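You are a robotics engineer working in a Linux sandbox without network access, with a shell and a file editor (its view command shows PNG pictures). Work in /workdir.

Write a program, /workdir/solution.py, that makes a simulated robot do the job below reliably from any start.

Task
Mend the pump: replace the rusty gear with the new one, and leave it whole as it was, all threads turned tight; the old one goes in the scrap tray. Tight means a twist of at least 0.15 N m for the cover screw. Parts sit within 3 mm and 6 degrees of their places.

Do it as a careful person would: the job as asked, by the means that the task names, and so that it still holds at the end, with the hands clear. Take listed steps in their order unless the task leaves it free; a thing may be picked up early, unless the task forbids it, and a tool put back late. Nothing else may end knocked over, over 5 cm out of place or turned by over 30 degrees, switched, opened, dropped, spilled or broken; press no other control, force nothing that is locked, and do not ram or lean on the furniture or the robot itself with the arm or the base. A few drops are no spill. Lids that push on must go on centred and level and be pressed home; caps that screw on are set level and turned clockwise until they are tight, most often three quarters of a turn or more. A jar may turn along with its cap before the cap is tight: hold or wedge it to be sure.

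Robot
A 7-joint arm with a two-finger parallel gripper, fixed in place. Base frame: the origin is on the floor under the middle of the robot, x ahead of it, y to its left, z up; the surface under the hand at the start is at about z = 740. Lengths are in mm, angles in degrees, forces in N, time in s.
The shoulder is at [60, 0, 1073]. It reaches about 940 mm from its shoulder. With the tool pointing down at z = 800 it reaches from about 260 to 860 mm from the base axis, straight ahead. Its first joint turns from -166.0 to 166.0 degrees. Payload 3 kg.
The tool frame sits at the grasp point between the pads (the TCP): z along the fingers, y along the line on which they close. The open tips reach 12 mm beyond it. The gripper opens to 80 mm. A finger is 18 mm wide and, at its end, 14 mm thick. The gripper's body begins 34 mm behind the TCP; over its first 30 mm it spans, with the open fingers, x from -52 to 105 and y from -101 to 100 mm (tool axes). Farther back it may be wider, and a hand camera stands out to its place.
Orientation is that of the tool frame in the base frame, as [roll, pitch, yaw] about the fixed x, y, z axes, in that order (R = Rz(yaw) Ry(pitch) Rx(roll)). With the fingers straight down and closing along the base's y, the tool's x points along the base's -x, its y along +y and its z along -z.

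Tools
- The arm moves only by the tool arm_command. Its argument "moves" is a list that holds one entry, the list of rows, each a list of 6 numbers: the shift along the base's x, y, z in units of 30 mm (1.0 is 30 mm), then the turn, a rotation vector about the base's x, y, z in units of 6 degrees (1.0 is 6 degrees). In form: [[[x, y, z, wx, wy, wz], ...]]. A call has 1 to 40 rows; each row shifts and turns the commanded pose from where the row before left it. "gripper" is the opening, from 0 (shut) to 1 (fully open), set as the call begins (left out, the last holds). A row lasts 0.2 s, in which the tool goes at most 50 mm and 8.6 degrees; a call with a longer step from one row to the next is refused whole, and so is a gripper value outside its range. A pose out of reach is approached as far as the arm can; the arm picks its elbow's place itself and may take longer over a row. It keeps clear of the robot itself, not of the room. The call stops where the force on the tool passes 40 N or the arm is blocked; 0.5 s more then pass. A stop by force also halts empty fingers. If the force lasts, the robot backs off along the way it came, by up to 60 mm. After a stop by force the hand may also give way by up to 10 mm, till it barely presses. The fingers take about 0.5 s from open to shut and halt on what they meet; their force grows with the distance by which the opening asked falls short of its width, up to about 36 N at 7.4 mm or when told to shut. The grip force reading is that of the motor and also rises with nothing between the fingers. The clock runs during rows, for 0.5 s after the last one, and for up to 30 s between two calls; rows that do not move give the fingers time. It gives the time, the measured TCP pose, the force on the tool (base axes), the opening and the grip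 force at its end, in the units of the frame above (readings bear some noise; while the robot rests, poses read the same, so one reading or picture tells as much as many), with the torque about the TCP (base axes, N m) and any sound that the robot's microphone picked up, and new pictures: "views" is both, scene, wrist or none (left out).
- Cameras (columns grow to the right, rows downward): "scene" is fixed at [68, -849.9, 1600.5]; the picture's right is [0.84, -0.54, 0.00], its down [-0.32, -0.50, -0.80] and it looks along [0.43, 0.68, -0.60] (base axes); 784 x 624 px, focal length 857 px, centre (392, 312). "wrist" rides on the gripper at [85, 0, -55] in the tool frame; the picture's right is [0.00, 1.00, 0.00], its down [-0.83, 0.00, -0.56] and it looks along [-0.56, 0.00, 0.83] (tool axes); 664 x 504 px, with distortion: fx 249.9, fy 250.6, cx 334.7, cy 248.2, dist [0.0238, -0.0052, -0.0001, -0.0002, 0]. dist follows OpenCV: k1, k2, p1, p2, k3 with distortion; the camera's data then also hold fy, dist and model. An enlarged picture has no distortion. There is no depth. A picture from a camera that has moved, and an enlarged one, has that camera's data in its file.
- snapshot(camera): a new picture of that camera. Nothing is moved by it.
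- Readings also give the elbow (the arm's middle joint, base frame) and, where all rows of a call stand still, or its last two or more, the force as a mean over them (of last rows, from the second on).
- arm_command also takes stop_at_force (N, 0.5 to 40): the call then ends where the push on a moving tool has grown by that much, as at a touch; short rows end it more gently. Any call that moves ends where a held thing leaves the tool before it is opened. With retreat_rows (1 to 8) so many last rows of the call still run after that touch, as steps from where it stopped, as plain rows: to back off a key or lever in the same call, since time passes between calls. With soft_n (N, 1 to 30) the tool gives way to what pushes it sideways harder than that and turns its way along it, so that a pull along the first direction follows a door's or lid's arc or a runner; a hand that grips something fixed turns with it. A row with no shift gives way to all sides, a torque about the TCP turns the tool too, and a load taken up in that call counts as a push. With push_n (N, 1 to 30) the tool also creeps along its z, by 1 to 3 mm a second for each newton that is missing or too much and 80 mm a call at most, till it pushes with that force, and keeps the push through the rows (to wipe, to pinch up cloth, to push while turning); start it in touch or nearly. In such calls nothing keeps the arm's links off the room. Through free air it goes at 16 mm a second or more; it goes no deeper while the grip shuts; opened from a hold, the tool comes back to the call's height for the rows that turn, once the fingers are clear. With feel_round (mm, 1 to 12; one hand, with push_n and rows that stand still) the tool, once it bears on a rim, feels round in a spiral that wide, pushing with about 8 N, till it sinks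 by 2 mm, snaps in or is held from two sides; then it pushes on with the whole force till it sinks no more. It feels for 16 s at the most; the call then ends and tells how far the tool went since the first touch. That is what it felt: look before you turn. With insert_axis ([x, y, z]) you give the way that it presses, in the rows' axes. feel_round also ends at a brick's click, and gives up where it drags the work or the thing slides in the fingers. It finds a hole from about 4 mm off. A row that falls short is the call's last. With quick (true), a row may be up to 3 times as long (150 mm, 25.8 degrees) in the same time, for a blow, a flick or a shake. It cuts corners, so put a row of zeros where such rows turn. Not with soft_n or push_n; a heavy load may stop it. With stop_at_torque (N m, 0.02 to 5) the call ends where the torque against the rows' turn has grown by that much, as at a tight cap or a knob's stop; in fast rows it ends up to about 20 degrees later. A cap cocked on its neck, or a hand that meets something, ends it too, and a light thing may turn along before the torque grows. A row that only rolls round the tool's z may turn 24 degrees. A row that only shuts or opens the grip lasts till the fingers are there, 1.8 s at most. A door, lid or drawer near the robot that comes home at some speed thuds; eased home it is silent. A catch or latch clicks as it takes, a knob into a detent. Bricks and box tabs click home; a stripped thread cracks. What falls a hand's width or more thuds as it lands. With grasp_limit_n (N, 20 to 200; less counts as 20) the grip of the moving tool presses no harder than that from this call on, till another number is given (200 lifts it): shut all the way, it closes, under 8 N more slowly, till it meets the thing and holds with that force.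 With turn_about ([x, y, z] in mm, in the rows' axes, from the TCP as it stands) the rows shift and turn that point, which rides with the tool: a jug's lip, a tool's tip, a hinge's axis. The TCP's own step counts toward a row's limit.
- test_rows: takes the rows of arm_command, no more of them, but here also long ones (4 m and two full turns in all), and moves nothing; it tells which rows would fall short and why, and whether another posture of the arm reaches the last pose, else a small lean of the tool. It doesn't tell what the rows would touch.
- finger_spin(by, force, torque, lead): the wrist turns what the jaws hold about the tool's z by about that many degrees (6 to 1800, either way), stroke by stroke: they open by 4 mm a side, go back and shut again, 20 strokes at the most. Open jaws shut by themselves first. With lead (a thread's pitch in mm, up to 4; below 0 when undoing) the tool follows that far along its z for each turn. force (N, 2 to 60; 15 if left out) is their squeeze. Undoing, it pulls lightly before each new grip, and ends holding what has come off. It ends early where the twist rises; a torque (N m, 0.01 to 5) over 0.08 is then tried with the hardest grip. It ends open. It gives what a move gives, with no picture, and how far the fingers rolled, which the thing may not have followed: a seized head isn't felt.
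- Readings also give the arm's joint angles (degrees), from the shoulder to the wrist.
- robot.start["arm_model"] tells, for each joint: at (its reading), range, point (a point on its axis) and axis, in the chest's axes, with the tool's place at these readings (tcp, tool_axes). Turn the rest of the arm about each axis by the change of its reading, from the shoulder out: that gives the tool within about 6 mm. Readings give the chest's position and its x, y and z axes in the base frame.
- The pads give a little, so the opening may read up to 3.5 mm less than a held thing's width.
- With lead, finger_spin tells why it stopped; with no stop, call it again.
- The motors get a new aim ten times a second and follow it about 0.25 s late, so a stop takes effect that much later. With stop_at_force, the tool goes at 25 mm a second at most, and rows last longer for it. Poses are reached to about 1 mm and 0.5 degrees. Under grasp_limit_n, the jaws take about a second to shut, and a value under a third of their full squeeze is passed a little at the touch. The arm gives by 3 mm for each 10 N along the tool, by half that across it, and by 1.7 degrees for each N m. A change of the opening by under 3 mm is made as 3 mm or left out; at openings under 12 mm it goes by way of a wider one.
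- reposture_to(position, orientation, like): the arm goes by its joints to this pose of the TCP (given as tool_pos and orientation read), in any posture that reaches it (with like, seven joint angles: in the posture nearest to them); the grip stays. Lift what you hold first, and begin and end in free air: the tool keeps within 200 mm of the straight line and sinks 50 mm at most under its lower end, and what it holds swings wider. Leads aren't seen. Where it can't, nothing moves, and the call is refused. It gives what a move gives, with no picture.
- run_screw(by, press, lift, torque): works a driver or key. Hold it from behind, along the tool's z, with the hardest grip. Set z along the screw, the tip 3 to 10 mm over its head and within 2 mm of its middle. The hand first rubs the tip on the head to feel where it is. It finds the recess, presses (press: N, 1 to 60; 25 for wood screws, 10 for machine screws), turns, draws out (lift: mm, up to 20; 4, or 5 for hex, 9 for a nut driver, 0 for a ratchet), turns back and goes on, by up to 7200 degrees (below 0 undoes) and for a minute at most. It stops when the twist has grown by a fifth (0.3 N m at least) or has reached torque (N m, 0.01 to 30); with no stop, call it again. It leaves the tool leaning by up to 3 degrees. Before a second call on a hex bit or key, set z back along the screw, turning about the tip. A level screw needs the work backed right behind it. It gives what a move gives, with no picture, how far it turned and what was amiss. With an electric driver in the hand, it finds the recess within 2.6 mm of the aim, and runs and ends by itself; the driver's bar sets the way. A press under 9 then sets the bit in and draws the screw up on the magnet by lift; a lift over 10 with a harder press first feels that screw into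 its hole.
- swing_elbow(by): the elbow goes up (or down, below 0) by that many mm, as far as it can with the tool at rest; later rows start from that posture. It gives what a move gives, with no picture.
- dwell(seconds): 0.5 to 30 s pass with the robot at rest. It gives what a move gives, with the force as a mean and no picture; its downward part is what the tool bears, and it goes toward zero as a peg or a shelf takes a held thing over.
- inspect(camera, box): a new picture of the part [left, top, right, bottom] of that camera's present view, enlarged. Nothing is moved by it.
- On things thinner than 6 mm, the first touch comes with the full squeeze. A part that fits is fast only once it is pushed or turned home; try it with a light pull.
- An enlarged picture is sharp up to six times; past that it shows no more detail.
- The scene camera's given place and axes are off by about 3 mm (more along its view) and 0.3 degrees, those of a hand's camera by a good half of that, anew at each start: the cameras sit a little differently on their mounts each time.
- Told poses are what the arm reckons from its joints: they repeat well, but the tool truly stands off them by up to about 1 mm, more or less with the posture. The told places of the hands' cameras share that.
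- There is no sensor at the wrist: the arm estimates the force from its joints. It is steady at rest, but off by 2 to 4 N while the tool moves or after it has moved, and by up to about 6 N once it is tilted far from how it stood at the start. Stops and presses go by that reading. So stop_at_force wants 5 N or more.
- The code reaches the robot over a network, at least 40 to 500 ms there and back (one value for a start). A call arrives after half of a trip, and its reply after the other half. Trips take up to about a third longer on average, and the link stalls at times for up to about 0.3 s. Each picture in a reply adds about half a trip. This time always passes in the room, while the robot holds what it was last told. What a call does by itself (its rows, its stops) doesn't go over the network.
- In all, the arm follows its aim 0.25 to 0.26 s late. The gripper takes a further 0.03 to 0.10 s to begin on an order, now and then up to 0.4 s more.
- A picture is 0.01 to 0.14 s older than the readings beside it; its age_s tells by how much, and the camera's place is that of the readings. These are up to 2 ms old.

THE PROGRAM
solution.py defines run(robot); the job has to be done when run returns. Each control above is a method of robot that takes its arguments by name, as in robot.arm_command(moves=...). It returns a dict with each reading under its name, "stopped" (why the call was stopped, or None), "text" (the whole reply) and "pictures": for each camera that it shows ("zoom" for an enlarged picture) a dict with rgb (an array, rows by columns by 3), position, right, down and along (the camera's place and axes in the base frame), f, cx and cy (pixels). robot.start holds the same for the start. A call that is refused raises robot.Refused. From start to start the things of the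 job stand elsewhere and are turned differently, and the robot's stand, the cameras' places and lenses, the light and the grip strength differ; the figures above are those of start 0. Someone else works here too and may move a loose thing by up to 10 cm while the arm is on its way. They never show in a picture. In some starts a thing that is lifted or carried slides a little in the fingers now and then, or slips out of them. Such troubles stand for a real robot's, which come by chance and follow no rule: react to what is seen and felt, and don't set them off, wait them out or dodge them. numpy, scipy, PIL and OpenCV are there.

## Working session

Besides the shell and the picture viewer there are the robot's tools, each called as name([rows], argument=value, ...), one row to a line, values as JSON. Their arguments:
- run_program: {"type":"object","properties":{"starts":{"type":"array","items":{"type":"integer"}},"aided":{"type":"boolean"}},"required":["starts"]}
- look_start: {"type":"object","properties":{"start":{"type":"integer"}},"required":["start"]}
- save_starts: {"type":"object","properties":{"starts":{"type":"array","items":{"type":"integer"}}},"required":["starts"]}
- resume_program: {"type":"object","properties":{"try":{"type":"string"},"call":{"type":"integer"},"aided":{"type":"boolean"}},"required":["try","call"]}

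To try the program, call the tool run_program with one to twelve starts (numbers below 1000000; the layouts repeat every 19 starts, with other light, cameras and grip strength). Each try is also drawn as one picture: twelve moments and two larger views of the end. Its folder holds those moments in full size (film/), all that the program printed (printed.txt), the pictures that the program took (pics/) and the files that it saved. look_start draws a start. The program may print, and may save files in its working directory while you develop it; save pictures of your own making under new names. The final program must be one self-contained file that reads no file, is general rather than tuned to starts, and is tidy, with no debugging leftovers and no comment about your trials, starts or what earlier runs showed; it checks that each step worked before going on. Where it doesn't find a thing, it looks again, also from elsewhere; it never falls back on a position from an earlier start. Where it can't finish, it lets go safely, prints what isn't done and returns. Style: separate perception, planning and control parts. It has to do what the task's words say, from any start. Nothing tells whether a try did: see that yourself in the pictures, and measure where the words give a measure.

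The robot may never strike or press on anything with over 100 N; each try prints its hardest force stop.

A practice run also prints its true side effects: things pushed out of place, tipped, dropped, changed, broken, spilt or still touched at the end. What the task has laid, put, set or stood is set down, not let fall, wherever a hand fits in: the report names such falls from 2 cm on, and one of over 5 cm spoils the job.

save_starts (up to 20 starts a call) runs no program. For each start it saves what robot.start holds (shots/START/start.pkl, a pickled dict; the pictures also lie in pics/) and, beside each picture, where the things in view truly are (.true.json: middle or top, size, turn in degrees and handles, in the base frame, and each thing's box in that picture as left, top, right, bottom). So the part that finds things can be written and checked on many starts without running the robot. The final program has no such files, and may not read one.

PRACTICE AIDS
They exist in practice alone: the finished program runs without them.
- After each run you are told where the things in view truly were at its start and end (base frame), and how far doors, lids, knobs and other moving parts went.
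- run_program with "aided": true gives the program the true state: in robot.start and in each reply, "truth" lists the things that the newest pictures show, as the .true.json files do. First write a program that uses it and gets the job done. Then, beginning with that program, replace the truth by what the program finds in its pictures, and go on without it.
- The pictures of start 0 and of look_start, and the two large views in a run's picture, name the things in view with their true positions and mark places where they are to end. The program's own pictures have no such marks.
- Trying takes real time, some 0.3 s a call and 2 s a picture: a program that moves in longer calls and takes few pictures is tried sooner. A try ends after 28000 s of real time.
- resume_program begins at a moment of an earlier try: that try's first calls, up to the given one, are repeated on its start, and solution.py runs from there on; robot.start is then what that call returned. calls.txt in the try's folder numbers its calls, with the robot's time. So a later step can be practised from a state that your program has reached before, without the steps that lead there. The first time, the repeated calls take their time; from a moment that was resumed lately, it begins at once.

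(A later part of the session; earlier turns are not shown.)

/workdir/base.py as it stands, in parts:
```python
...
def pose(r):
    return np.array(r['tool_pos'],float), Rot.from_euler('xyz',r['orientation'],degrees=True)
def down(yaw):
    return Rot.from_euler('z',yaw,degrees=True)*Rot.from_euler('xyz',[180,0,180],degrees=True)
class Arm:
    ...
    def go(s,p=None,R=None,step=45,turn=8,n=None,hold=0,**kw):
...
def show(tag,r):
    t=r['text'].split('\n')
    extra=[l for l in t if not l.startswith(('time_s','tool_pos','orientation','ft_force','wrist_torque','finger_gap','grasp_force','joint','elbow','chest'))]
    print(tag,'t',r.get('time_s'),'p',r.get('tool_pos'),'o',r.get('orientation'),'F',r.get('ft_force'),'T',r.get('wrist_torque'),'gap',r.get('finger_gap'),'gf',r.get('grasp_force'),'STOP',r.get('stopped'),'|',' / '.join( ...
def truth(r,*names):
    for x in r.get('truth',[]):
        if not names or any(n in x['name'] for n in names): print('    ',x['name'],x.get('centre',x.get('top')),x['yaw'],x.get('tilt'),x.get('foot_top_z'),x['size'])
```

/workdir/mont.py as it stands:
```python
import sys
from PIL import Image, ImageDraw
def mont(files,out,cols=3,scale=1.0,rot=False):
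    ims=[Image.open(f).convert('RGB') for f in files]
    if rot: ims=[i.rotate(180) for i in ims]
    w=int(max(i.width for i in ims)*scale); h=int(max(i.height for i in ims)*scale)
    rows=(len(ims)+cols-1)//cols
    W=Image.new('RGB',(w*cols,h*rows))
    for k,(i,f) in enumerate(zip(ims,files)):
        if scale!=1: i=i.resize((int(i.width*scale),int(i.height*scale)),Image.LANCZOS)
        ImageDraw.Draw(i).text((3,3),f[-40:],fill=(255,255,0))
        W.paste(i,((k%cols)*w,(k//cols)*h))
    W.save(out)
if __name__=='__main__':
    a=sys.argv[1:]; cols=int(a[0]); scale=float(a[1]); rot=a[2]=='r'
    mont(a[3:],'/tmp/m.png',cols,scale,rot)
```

run_program(starts=[0], aided=true)

```text
start 0: the program ran to its end; ended at 63 s after 10 calls; force stops 0; side effects: none; picture: runs/003_start0/film.png
truly, at the start (base frame, mm): drive gear middle [608.0, 65.0, 795.0], turned -90.0 degrees; new gear middle [559.0, -94.0, 764.0], turned 97.0 degrees; pump cover middle [608.0, 50.0, 800.0], turned -90.0 degrees; cover screw middle [589.0, 89.0, 801.0], turned -90.0 degrees; cover screw middle [627.0, 89.0, 801.0], turned -90.0 degrees; cover screw middle [589.0, 11.0, 801.0], turned -90.0 degrees; cover screw middle [627.0, 11.0, 801.0], turned -90.0 degrees; pump scrap top [538.0, -220.0, 744.0], turned -90.0 degrees; yellow hex key middle [558.0, 410.0, 805.0], turned -90.0 degrees; die spring middle [803.0, 310.0, 765.0], turned -84.0 degrees
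truly, at the end (base frame, mm): drive gear middle [608.0, 65.0, 795.0], turned -90.0 degrees; new gear middle [559.0, -94.0, 764.0], turned 97.0 degrees; pump cover middle [608.0, 50.0, 800.0], turned -90.0 degrees; cover screw middle [589.0, 89.0, 801.0], turned -90.0 degrees; cover screw middle [627.0, 89.0, 801.0], turned -90.0 degrees; cover screw middle [589.0, 11.0, 804.0], turned -90.0 degrees; cover screw middle [627.0, 11.0, 801.0], turned -90.0 degrees; pump scrap top [538.0, -220.0, 744.0], turned -90.0 degrees; scrap tray middle [538.0, -220.0, 752.0], turned -90.0 degrees; leaflet middle [945.0, -8.0, 873.0], turned -93.0 degrees; yellow hex key middle [558.0, 410.0, 805.0], turned -90.0 degrees
above t 2.6 p [589.1, 12.1, 860.4] o [-179.9, 0.1, -180.0] F [-0.4, -0.2, 0.4] T [0.01, 0.01, 0.16] gap 23.8 gf 0.1 STOP None | 
down t 5.7 p [589.5, 11.1, 824.4] o [-179.9, 0.1, -179.9] F [-0.8, 0.2, 1.1] T [-0.15, -0.12, 0.05] gap 23.8 gf 0.0 STOP None | 
spin t 30.0 p [589.2, 10.7, 825.5] o [179.9, -0.1, 0.1] F [-0.2, -0.9, 0.4] T [0.01, -0.12, -0.09] gap 19.3 gf 0.0 STOP None | mean force: [-0.12, -0.88, 0.38] / fingers rolled: -360.0 / strokes: 3
dict_keys(['stopped', 'text', 'time_s', 'tool_pos', 'orientation', 'ft_force', 'mean force', 'wrist_torque', 'finger_gap', 'grasp_force', 'joint angles', 'elbow', 'chest position', 'chest axes', 'fingers rolled', 'strokes', 'truth', 'pictures'])
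     cover screw [589.0, 89.0, 801.0] -90.0 0 [785.0, 818.0] [13.0, 13.0, 33.0]
     cover screw [627.0, 89.0, 801.0] -90.0 0 [785.0, 818.0] [13.0, 13.0, 33.0]
     cover screw [589.0, 11.0, 803.0] -90.0 0 [786.0, 819.0] [13.0, 13.0, 33.0]
     cover screw [627.0, 11.0, 801.0] -90.0 0 [785.0, 818.0] [13.0, 13.0, 33.0]
spin t 62.2 p [589.3, 10.8, 826.6] o [179.8, 0.0, 0.4] F [0.1, -0.5, -1.4] T [-0.08, 0.04, 0.03] gap 19.3 gf 0.1 STOP None | mean force: [0.1, -0.5, -1.44] / fingers rolled: -360.0 / strokes: 3
     cover screw [589.0, 89.0, 801.0] -90.0 0 [785.0, 818.0] [13.0, 13.0, 33.0]
     cover screw [627.0, 89.0, 801.0] -90.0 0 [785.0, 818.0] [13.0, 13.0, 33.0]
     cover screw [589.0, 11.0, 804.0] -90.0 0 [787.0, 820.0] [13.0, 13.0, 33.0]
     cover screw [627.0, 11.0, 801.0] -90.0 0 [785.0, 818.0] [13.0, 13.0, 33.0]
```

```bash
cd /workdir/runs/003_start0; cat calls.txt; ls pics; cd pics;  python3 ../../../mont.py 3 1 r $(ls *zoom.png) $(ls *wrist.png | tail -2)
```

```text
1 2.6 s arm_command
2 2.8 s inspect
3 5.7 s arm_command
4 5.9 s inspect
5 30.0 s finger_spin
6 30.1 s snapshot
7 30.3 s inspect
8 62.2 s finger_spin
9 62.3 s snapshot
10 62.5 s inspect
000_scene.json
000_scene.png
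000_wrist.json
000_wrist.png
001_wrist.json
001_wrist.png
002_zoom.json
002_zoom.png
003_wrist.json
003_wrist.png
005_zoom.json
005_zoom.png
008_wrist.json
008_wrist.png
009_zoom.json
009_zoom.png
012_wrist.json
012_wrist.png
013_zoom.json
013_zoom.png
```

View /tmp/m.png

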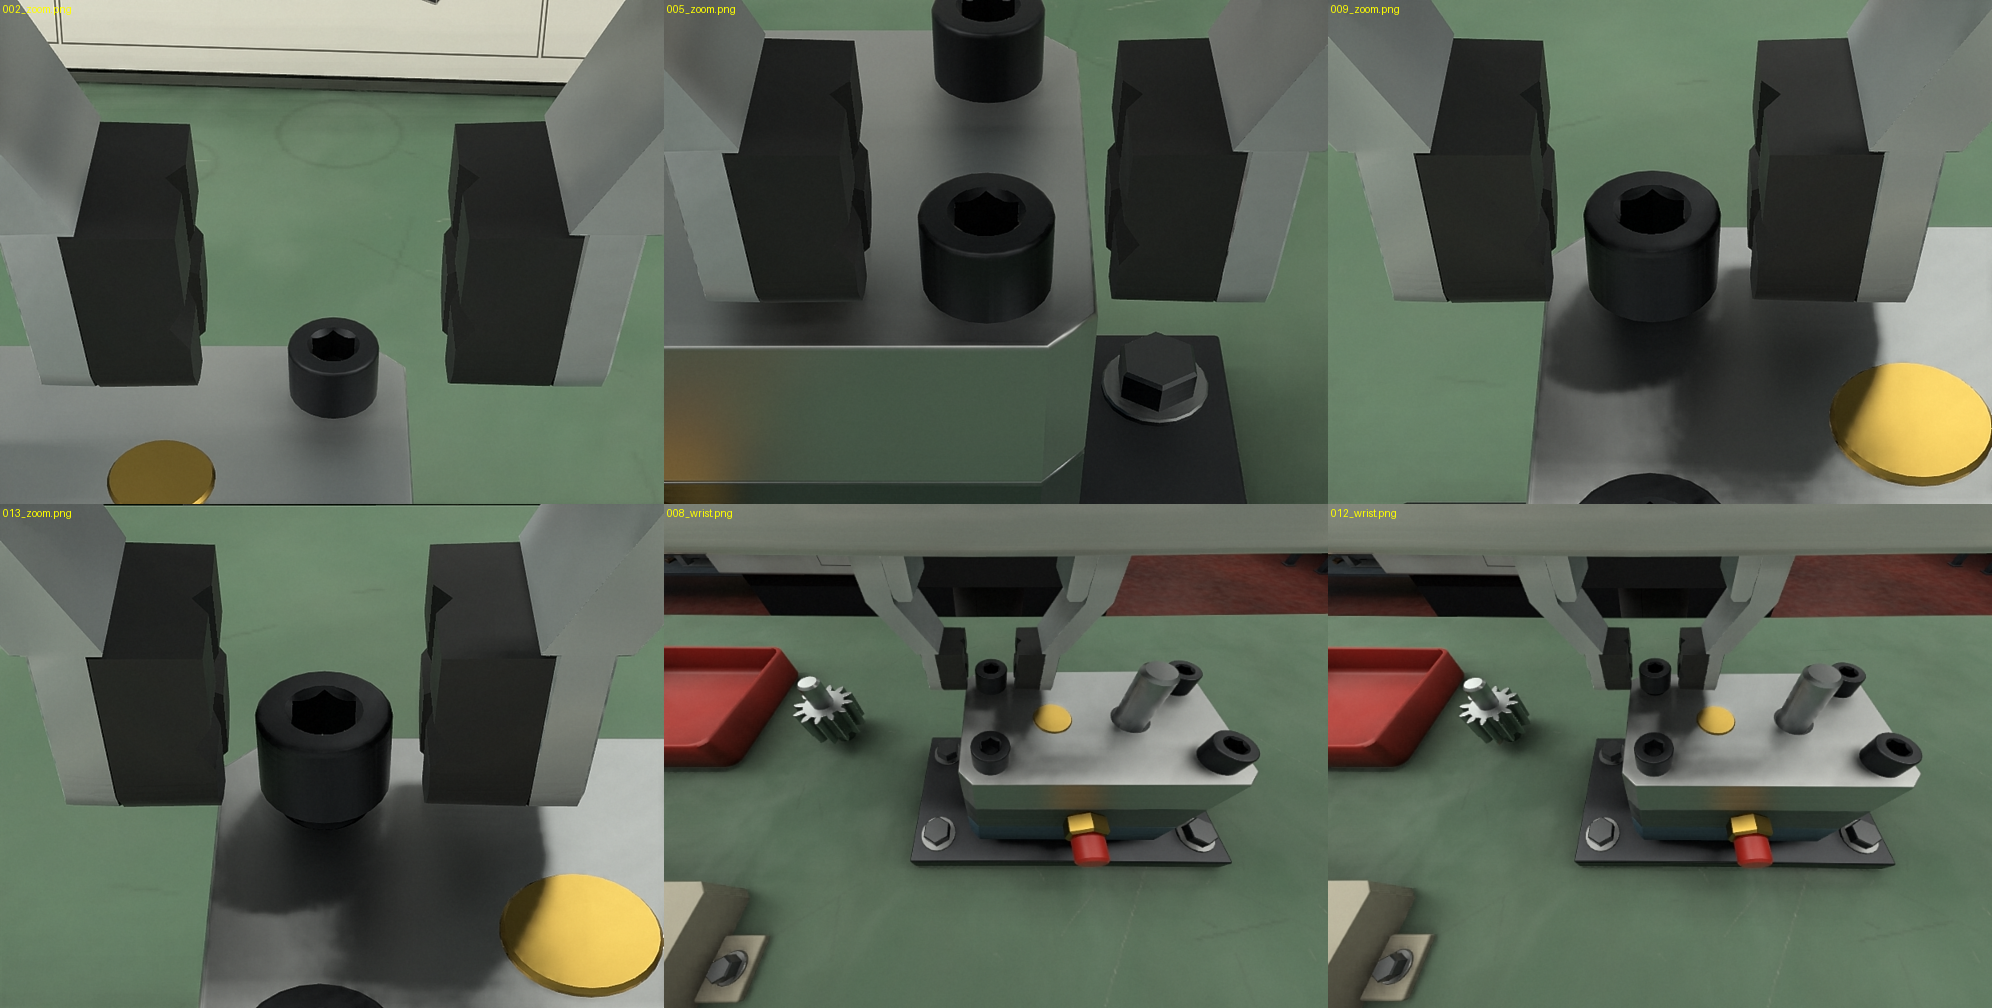

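View /workdir/runs/003_start0/film.png

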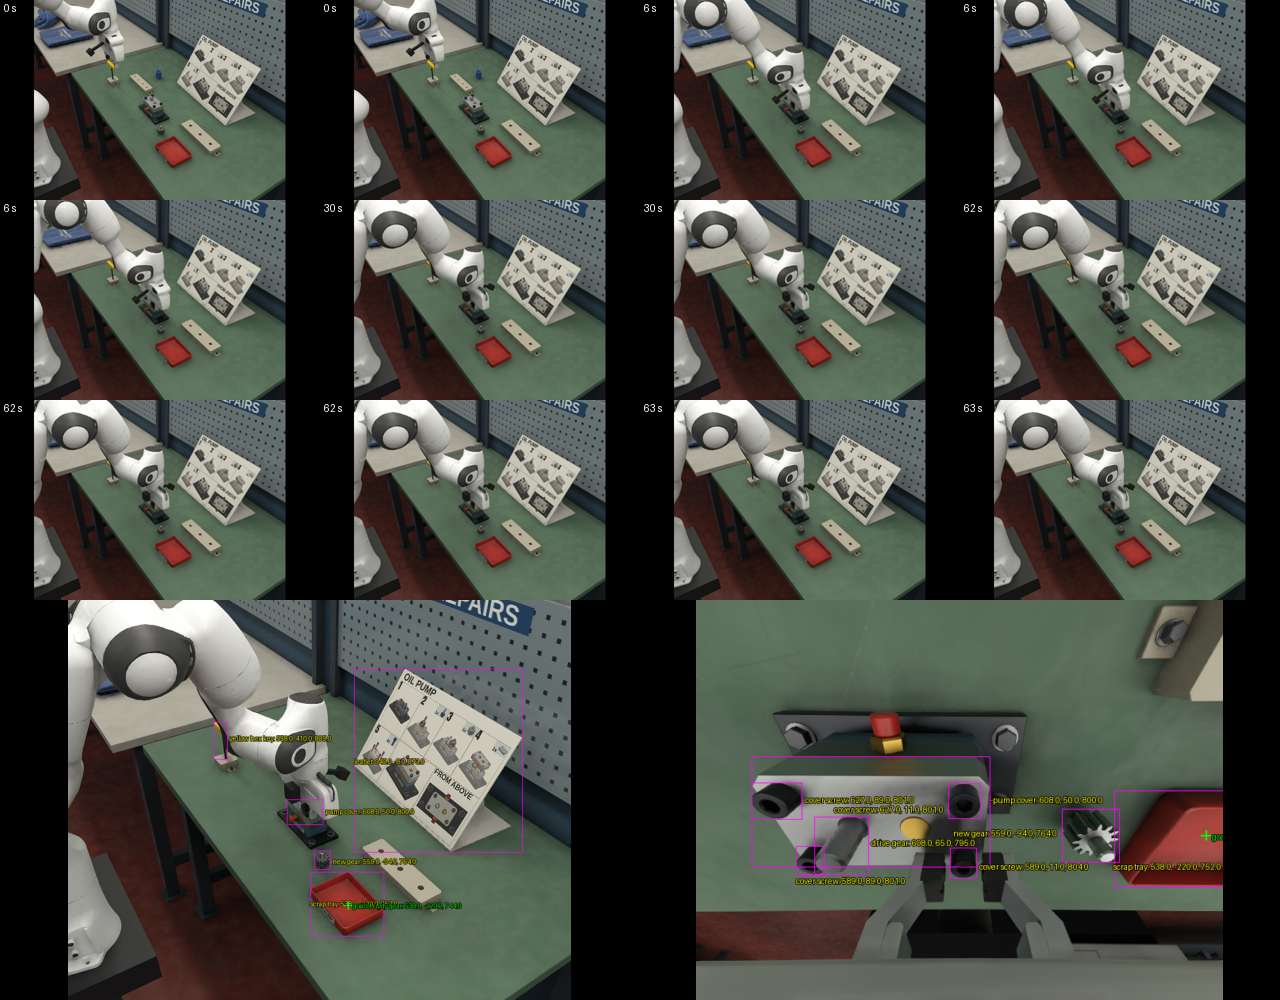

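```bash
cd /workdir; cat base.py > solution.py; cat >> solution.py <<'EOF'
def roll(a,deg,dz,wait,grip,rate=24,**kw):
    n=int(np.ceil(abs(deg)/rate))
    rows=[[0.]*6]*wait+[[0,0,dz/n/30,0,0,deg/n/6]]*n
    r=a.robot.arm_command(moves=[rows],gripper=grip,**kw)
    a.p=a.p+[0,0,dz]; a.R=Rot.from_euler('z',deg,degrees=True)*a.R
    return r
def run(robot):
    a=Arm(robot)
    r=a.go([589,11,860],down(-90),gripper=0.25); show('above',r); print(r['text'])
    r=a.go([589,11,823.5]); show('down',r)
    r=roll(a,-12,0,3,0,rate=4); show('tighten',r)
    r=roll(a,-12,0,0,0,rate=4); show('tighten',r)
    r=roll(a,12,0,0,0,rate=4); show('undo',r)
    r=roll(a,12,0,0,0,rate=4); show('undo',r)
    r=roll(a,12,0,0,0,rate=4); show('undo',r)
    r=roll(a,12,0,0,0,rate=4); show('undo',r)
    r=roll(a,216,0.8,0,0); show('undo',r)
    for k in range(6):
        r=roll(a,-240,0,2,0.23); show('back',r)
        r=roll(a,240,240/360*1.25,2,0); show('undo',r)
        if k>=3:
            p=a.p.copy()
            r=a.go(p+[0,0,3],hold=2,views='wrist'); show('pull',r); truth(r,'screw')
            r=a.go(p)
    r=a.go(a.p+[0,0,10],hold=2,views='wrist'); show('pull',r); truth(r,'screw')
    r=robot.inspect(camera='wrist',box=[260,270,410,390])
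EOF
```

```text
(no output)
```

run_program(starts=[0], aided=true)

```text
start 0: the program ran to its end; ended at 64 s after 29 calls; force stops 0; side effects: pump screw is still touched; picture: runs/004_start0/film.png
truly, at the start (base frame, mm): drive gear middle [608.0, 65.0, 795.0], turned -90.0 degrees; new gear middle [559.0, -94.0, 764.0], turned 97.0 degrees; pump cover middle [608.0, 50.0, 800.0], turned -90.0 degrees; cover screw middle [589.0, 89.0, 801.0], turned -90.0 degrees; cover screw middle [627.0, 89.0, 801.0], turned -90.0 degrees; cover screw middle [589.0, 11.0, 801.0], turned -90.0 degrees; cover screw middle [627.0, 11.0, 801.0], turned -90.0 degrees; pump scrap top [538.0, -220.0, 744.0], turned -90.0 degrees; yellow hex key middle [558.0, 410.0, 805.0], turned -90.0 degrees; die spring middle [803.0, 310.0, 765.0], turned -84.0 degrees
truly, at the end (base frame, mm): drive gear middle [608.0, 65.0, 795.0], turned -90.0 degrees; new gear middle [559.0, -94.0, 764.0], turned 97.0 degrees; pump cover middle [608.0, 50.0, 800.0], turned -90.0 degrees; cover screw middle [589.0, 89.0, 801.0], turned -90.0 degrees; cover screw middle [627.0, 89.0, 801.0], turned -90.0 degrees; cover screw middle [589.0, 12.0, 818.0], turned 179.0 degrees; cover screw middle [627.0, 11.0, 801.0], turned -90.0 degrees; pump scrap top [538.0, -220.0, 744.0], turned -90.0 degrees; scrap tray middle [538.0, -220.0, 752.0], turned -90.0 degrees; leaflet middle [945.0, -8.0, 873.0], turned -93.0 degrees; yellow hex key middle [558.0, 410.0, 805.0], turned -90.0 degrees
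T [-0.08, 0.01, -0.06] gap 11.5 gf 35.9 STOP None | 
pull t 42.7 p [589.4, 10.8, 828.3] o [179.8, -0.1, -30.2] F [2.9, 0.1, -7.4] T [-0.1, -0.01, -0.06] gap 11.5 gf 35.8 STOP None | mean force: [3.09, 0.15, -7.77]
     cover screw [589.0, 89.0, 801.0] -90.0 0 [785.0, 818.0] [13.0, 13.0, 33.0]
     cover screw [627.0, 89.0, 801.0] -90.0 0 [785.0, 818.0] [13.0, 13.0, 33.0]
     cover screw [589.0, 11.0, 806.0] 55.0 0 [789.0, 822.0] [13.0, 13.0, 33.0]
     cover screw [627.0, 11.0, 801.0] -90.0 0 [785.0, 818.0] [13.0, 13.0, 33.0]
back t 47.4 p [589.5, 11.3, 829.8] o [179.9, 0.0, 89.7] F [-1.1, -1.0, 0.0] T [0.12, -0.17, -0.26] gap 18.4 gf 0.2 STOP None | 
undo t 51.4 p [589.3, 11.4, 830.7] o [179.9, 0.1, -30.0] F [-0.5, -0.5, 3.3] T [0.12, -0.18, 0.01] gap 10.5 gf 36.2 STOP None | 
pull t 52.6 p [589.2, 11.4, 832.9] o [179.9, 0.2, -30.0] F [-0.3, 0.2, 0.0] T [0.17, -0.24, -0.08] gap 10.5 gf 35.9 STOP None | mean force: [-0.29, 0.08, 0.06]
     cover screw [589.0, 89.0, 801.0] -90.0 0 [785.0, 818.0] [13.0, 13.0, 33.0]
     cover screw [627.0, 89.0, 801.0] -90.0 0 [785.0, 818.0] [13.0, 13.0, 33.0]
     cover screw [589.0, 12.0, 808.0] -61.0 0 [792.0, 825.0] [13.0, 13.0, 33.0]
     cover screw [627.0, 11.0, 801.0] -90.0 0 [785.0, 818.0] [13.0, 13.0, 33.0]
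back t 56.7 p [589.4, 11.5, 829.1] o [179.9, -0.2, 89.6] F [-0.2, -1.2, -0.3] T [0.14, 0.08, -0.01] gap 18.4 gf 0.0 STOP None | 
undo t 60.0 p [589.2, 11.3, 830.4] o [179.9, -0.2, -29.8] F [-0.8, -1.3, -0.6] T [-0.12, 0.06, -0.03] gap 11.4 gf 35.8 STOP None | 
pull t 61.2 p [589.1, 11.3, 833.0] o [179.9, -0.2, -30.0] F [-0.8, -0.9, -1.4] T [-0.11, 0.1, -0.18] gap 11.4 gf 36.1 STOP None | mean force: [-0.78, -0.94, -1.38]
     cover screw [589.0, 89.0, 801.0] -90.0 0 [785.0, 818.0] [13.0, 13.0, 33.0]
     cover screw [627.0, 89.0, 801.0] -90.0 0 [785.0, 818.0] [13.0, 13.0, 33.0]
     cover screw [589.0, 12.0, 810.0] 179.0 0 [794.0, 827.0] [13.0, 13.0, 33.0]
     cover screw [627.0, 11.0, 801.0] -90.0 0 [785.0, 818.0] [13.0, 13.0, 33.0]
pull t 63.3 p [589.2, 11.4, 840.9] o [-180.0, 0.1, -30.0] F [-0.9, -0.7, -1.0] T [-0.09, 0.04, -0.05] gap 11.4 gf 36.1 STOP None | mean force: [-0.99, -0.78, -0.95]
     cover screw [589.0, 89.0, 801.0] -90.0 0 [785.0, 818.0] [13.0, 13.0, 33.0]
     cover screw [627.0, 89.0, 801.0] -90.0 0 [785.0, 818.0] [13.0, 13.0, 33.0]
     cover screw [589.0, 12.0, 818.0] 179.0 1 [802.0, 835.0] [13.0, 13.0, 33.0]
     cover screw [627.0, 11.0, 801.0] -90.0 0 [785.0, 818.0] [13.0, 13.0, 33.0]
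```

```bash
cd /workdir; cat runs/004*/printed.txt
```

```text
above t 3.0 p [589.6, 10.7, 860.6] o [-179.9, -0.2, 90.0] F [-1.4, 0.5, 0.2] T [-0.36, -0.03, 0.1] gap 19.9 gf 0.1 STOP None | 
time_s: 3.0
tool_pos: [589.6, 10.7, 860.6]
orientation: [-179.9, -0.2, 90.0]
ft_force: [-1.4, 0.5, 0.2]
wrist_torque: [-0.36, -0.03, 0.1]
finger_gap: 19.9
grasp_force: 0.1
joint angles: [10.8, 17.1, -9.3, 131.5, 5.5, 31.8, 87.2]
elbow: [230.1, 19.0, 1351.0]
joints allow a turn about the tool's z of: [70.0, -340.0]
chest position: [0.1, -0.1, 1073.0]
chest axes: [[1.0, 0.0, 0.0], [0.0, 1.0, 0.0], [0.0, 0.0, 1.0]]
down t 3.9 p [589.0, 10.7, 824.5] o [-180.0, -0.1, 90.1] F [-0.5, -0.5, -0.5] T [0.02, -0.04, -0.06] gap 19.9 gf 0.1 STOP None | 
tighten t 5.9 p [589.3, 11.2, 824.3] o [180.0, -0.1, 78.1] F [-1.3, -0.7, 3.1] T [-0.04, 0.09, 0.05] gap 11.8 gf 35.7 STOP None | 
tighten t 7.1 p [589.2, 11.0, 824.3] o [180.0, -0.2, 66.3] F [-0.9, -1.2, 3.0] T [-0.06, 0.07, -0.04] gap 11.5 gf 35.6 STOP None | 
undo t 8.6 p [589.2, 11.0, 824.4] o [-180.0, -0.2, 77.7] F [-1.8, -1.2, 2.5] T [-0.02, -0.09, -0.11] gap 11.5 gf 35.4 STOP None | 
undo t 9.9 p [589.1, 11.0, 824.4] o [180.0, -0.2, 90.0] F [-1.6, -0.2, 1.8] T [0.07, -0.11, -0.12] gap 11.5 gf 35.6 STOP None | 
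undo t 11.1 p [589.2, 11.0, 824.4] o [-180.0, -0.2, 101.7] F [-2.1, 0.0, 3.1] T [0.03, -0.15, 0.0] gap 11.5 gf 35.8 STOP None | 
undo t 12.4 p [589.2, 11.0, 824.5] o [-180.0, -0.2, 113.8] F [-1.8, -0.7, 3.8] T [0.04, 0.04, 0.04] gap 11.5 gf 36.1 STOP None | 
undo t 14.8 p [589.2, 11.0, 825.3] o [179.8, -0.2, -29.9] F [-0.4, -0.1, 1.7] T [-0.04, -0.1, -0.1] gap 11.5 gf 35.9 STOP None | 
back t 18.0 p [589.3, 11.2, 824.9] o [179.9, 0.0, 89.6] F [-0.9, 0.6, -0.6] T [-0.1, -0.12, 0.01] gap 18.4 gf 0.1 STOP None | 
undo t 21.2 p [589.3, 10.9, 825.7] o [179.7, -0.3, -29.8] F [1.6, -2.6, -1.3] T [-0.07, 0.07, -0.11] gap 11.5 gf 36.0 STOP None | 
back t 24.6 p [589.1, 11.5, 825.3] o [-179.9, 0.1, 89.8] F [-0.3, -1.3, 0.1] T [-0.01, 0.03, 0.05] gap 18.6 gf 0.0 STOP None | 
undo t 27.8 p [589.9, 10.5, 826.3] o [179.8, -0.1, -29.4] F [1.9, -3.5, -1.8] T [-0.11, 0.05, -0.1] gap 11.5 gf 36.2 STOP None | 
back t 31.0 p [588.9, 11.3, 826.9] o [180.0, 0.0, 89.5] F [-0.3, -0.7, -0.4] T [0.11, -0.06, 0.06] gap 18.4 gf 0.0 STOP None | 
undo t 34.2 p [589.5, 11.0, 827.9] o [179.7, -0.2, -29.7] F [1.2, -4.0, -2.3] T [-0.05, 0.11, -0.17] gap 11.5 gf 36.4 STOP None | 
back t 37.5 p [588.8, 11.4, 827.6] o [-180.0, -0.1, 89.7] F [0.1, -0.6, -0.3] T [0.13, 0.05, -0.12] gap 18.4 gf 0.0 STOP None | 
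undo t 41.5 p [589.4, 10.8, 828.2] o [179.9, -0.1, -30.3] F [0.2, 0.1, -0.3] T [-0.08, 0.01, -0.06] gap 11.5 gf 35.9 STOP None | 
pull t 42.7 p [589.4, 10.8, 828.3] o [179.8, -0.1, -30.2] F [2.9, 0.1, -7.4] T [-0.1, -0.01, -0.06] gap 11.5 gf 35.8 STOP None | mean force: [3.09, 0.15, -7.77]
     cover screw [589.0, 89.0, 801.0] -90.0 0 [785.0, 818.0] [13.0, 13.0, 33.0]
     cover screw [627.0, 89.0, 801.0] -90.0 0 [785.0, 818.0] [13.0, 13.0, 33.0]
     cover screw [589.0, 11.0, 806.0] 55.0 0 [789.0, 822.0] [13.0, 13.0, 33.0]
     cover screw [627.0, 11.0, 801.0] -90.0 0 [785.0, 818.0] [13.0, 13.0, 33.0]
back t 47.4 p [589.5, 11.3, 829.8] o [179.9, 0.0, 89.7] F [-1.1, -1.0, 0.0] T [0.12, -0.17, -0.26] gap 18.4 gf 0.2 STOP None | 
undo t 51.4 p [589.3, 11.4, 830.7] o [179.9, 0.1, -30.0] F [-0.5, -0.5, 3.3] T [0.12, -0.18, 0.01] gap 10.5 gf 36.2 STOP None | 
pull t 52.6 p [589.2, 11.4, 832.9] o [179.9, 0.2, -30.0] F [-0.3, 0.2, 0.0] T [0.17, -0.24, -0.08] gap 10.5 gf 35.9 STOP None | mean force: [-0.29, 0.08, 0.06]
     cover screw [589.0, 89.0, 801.0] -90.0 0 [785.0, 818.0] [13.0, 13.0, 33.0]
     cover screw [627.0, 89.0, 801.0] -90.0 0 [785.0, 818.0] [13.0, 13.0, 33.0]
     cover screw [589.0, 12.0, 808.0] -61.0 0 [792.0, 825.0] [13.0, 13.0, 33.0]
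     cover screw [627.0, 11.0, 801.0] -90.0 0 [785.0, 818.0] [13.0, 13.0, 33.0]
back t 56.7 p [589.4, 11.5, 829.1] o [179.9, -0.2, 89.6] F [-0.2, -1.2, -0.3] T [0.14, 0.08, -0.01] gap 18.4 gf 0.0 STOP None | 
undo t 60.0 p [589.2, 11.3, 830.4] o [179.9, -0.2, -29.8] F [-0.8, -1.3, -0.6] T [-0.12, 0.06, -0.03] gap 11.4 gf 35.8 STOP None | 
pull t 61.2 p [589.1, 11.3, 833.0] o [179.9, -0.2, -30.0] F [-0.8, -0.9, -1.4] T [-0.11, 0.1, -0.18] gap 11.4 gf 36.1 STOP None | mean force: [-0.78, -0.94, -1.38]
     cover screw [589.0, 89.0, 801.0] -90.0 0 [785.0, 818.0] [13.0, 13.0, 33.0]
     cover screw [627.0, 89.0, 801.0] -90.0 0 [785.0, 818.0] [13.0, 13.0, 33.0]
     cover screw [589.0, 12.0, 810.0] 179.0 0 [794.0, 827.0] [13.0, 13.0, 33.0]
     cover screw [627.0, 11.0, 801.0] -90.0 0 [785.0, 818.0] [13.0, 13.0, 33.0]
pull t 63.3 p [589.2, 11.4, 840.9] o [-180.0, 0.1, -30.0] F [-0.9, -0.7, -1.0] T [-0.09, 0.04, -0.05] gap 11.4 gf 36.1 STOP None | mean force: [-0.99, -0.78, -0.95]
     cover screw [589.0, 89.0, 801.0] -90.0 0 [785.0, 818.0] [13.0, 13.0, 33.0]
     cover screw [627.0, 89.0, 801.0] -90.0 0 [785.0, 818.0] [13.0, 13.0, 33.0]
     cover screw [589.0, 12.0, 818.0] 179.0 1 [802.0, 835.0] [13.0, 13.0, 33.0]
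     cover screw [627.0, 11.0, 801.0] -90.0 0 [785.0, 818.0] [13.0, 13.0, 33.0]
```

```bash
cd /workdir; cat >> base.py <<'EOF'
def roll(a,deg,dz,wait,grip,rate=24,hold=0,**kw):
    n=int(np.ceil(abs(deg)/rate))
    rows=[[0.]*6]*wait+[[0,0,dz/n/30,0,0,deg/n/6]]*n+[[0.]*6]*hold
    r=a.robot.arm_command(moves=[rows],gripper=grip,**kw)
    a.p=a.p+[0,0,dz]; a.R=Rot.from_euler('z',deg,degrees=True)*a.R
    if r['stopped']: a.p,a.R=pose(r)
    return r
def get(r,name): return [x for x in r['truth'] if x['name']==name]
def pumpframe(r):
    c=get(r,'pump cover')[0]; th=c['yaw']+90
    C=np.array(c['centre'],float); C[2]=0
    Rz=Rot.from_euler('z',th,degrees=True)
    return (lambda x,y,z: C+Rz.apply([x,y,z])), th
EOF
cat base.py > solution.py; cat >> solution.py <<'EOF'
def run(robot):
    a=Arm(robot)
    P,th=pumpframe(robot.start)
    def scr(r):
        s=min(get(r,'cover screw'),key=lambda x:np.linalg.norm(np.array(x['centre'])-P(-19,-39,801))); print('      screw',s['centre'],s['yaw'])
    r=a.go(P(-19,-39,900),down(th+60),gripper=0.25,views='wrist'); show('above',r)
    r=a.go(P(-19,-39,823)); show('down',r); scr(r)
    r=roll(a,45,0,3,0,rate=10); show('undo',r); scr(r)
    for t in [0.08,0.15,0.2,0.3]:
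        r=roll(a,-60,0,0,0,rate=4,stop_at_torque=t); show('tighten %g'%t,r); scr(r)
        r=roll(a,45,0,0,0,rate=10); show('undo',r); scr(r)
    r=robot.finger_spin(by=180,torque=0.3,lead=1.25,force=30); show('spin',r); scr(r)
EOF
```

```text
(no output)
```

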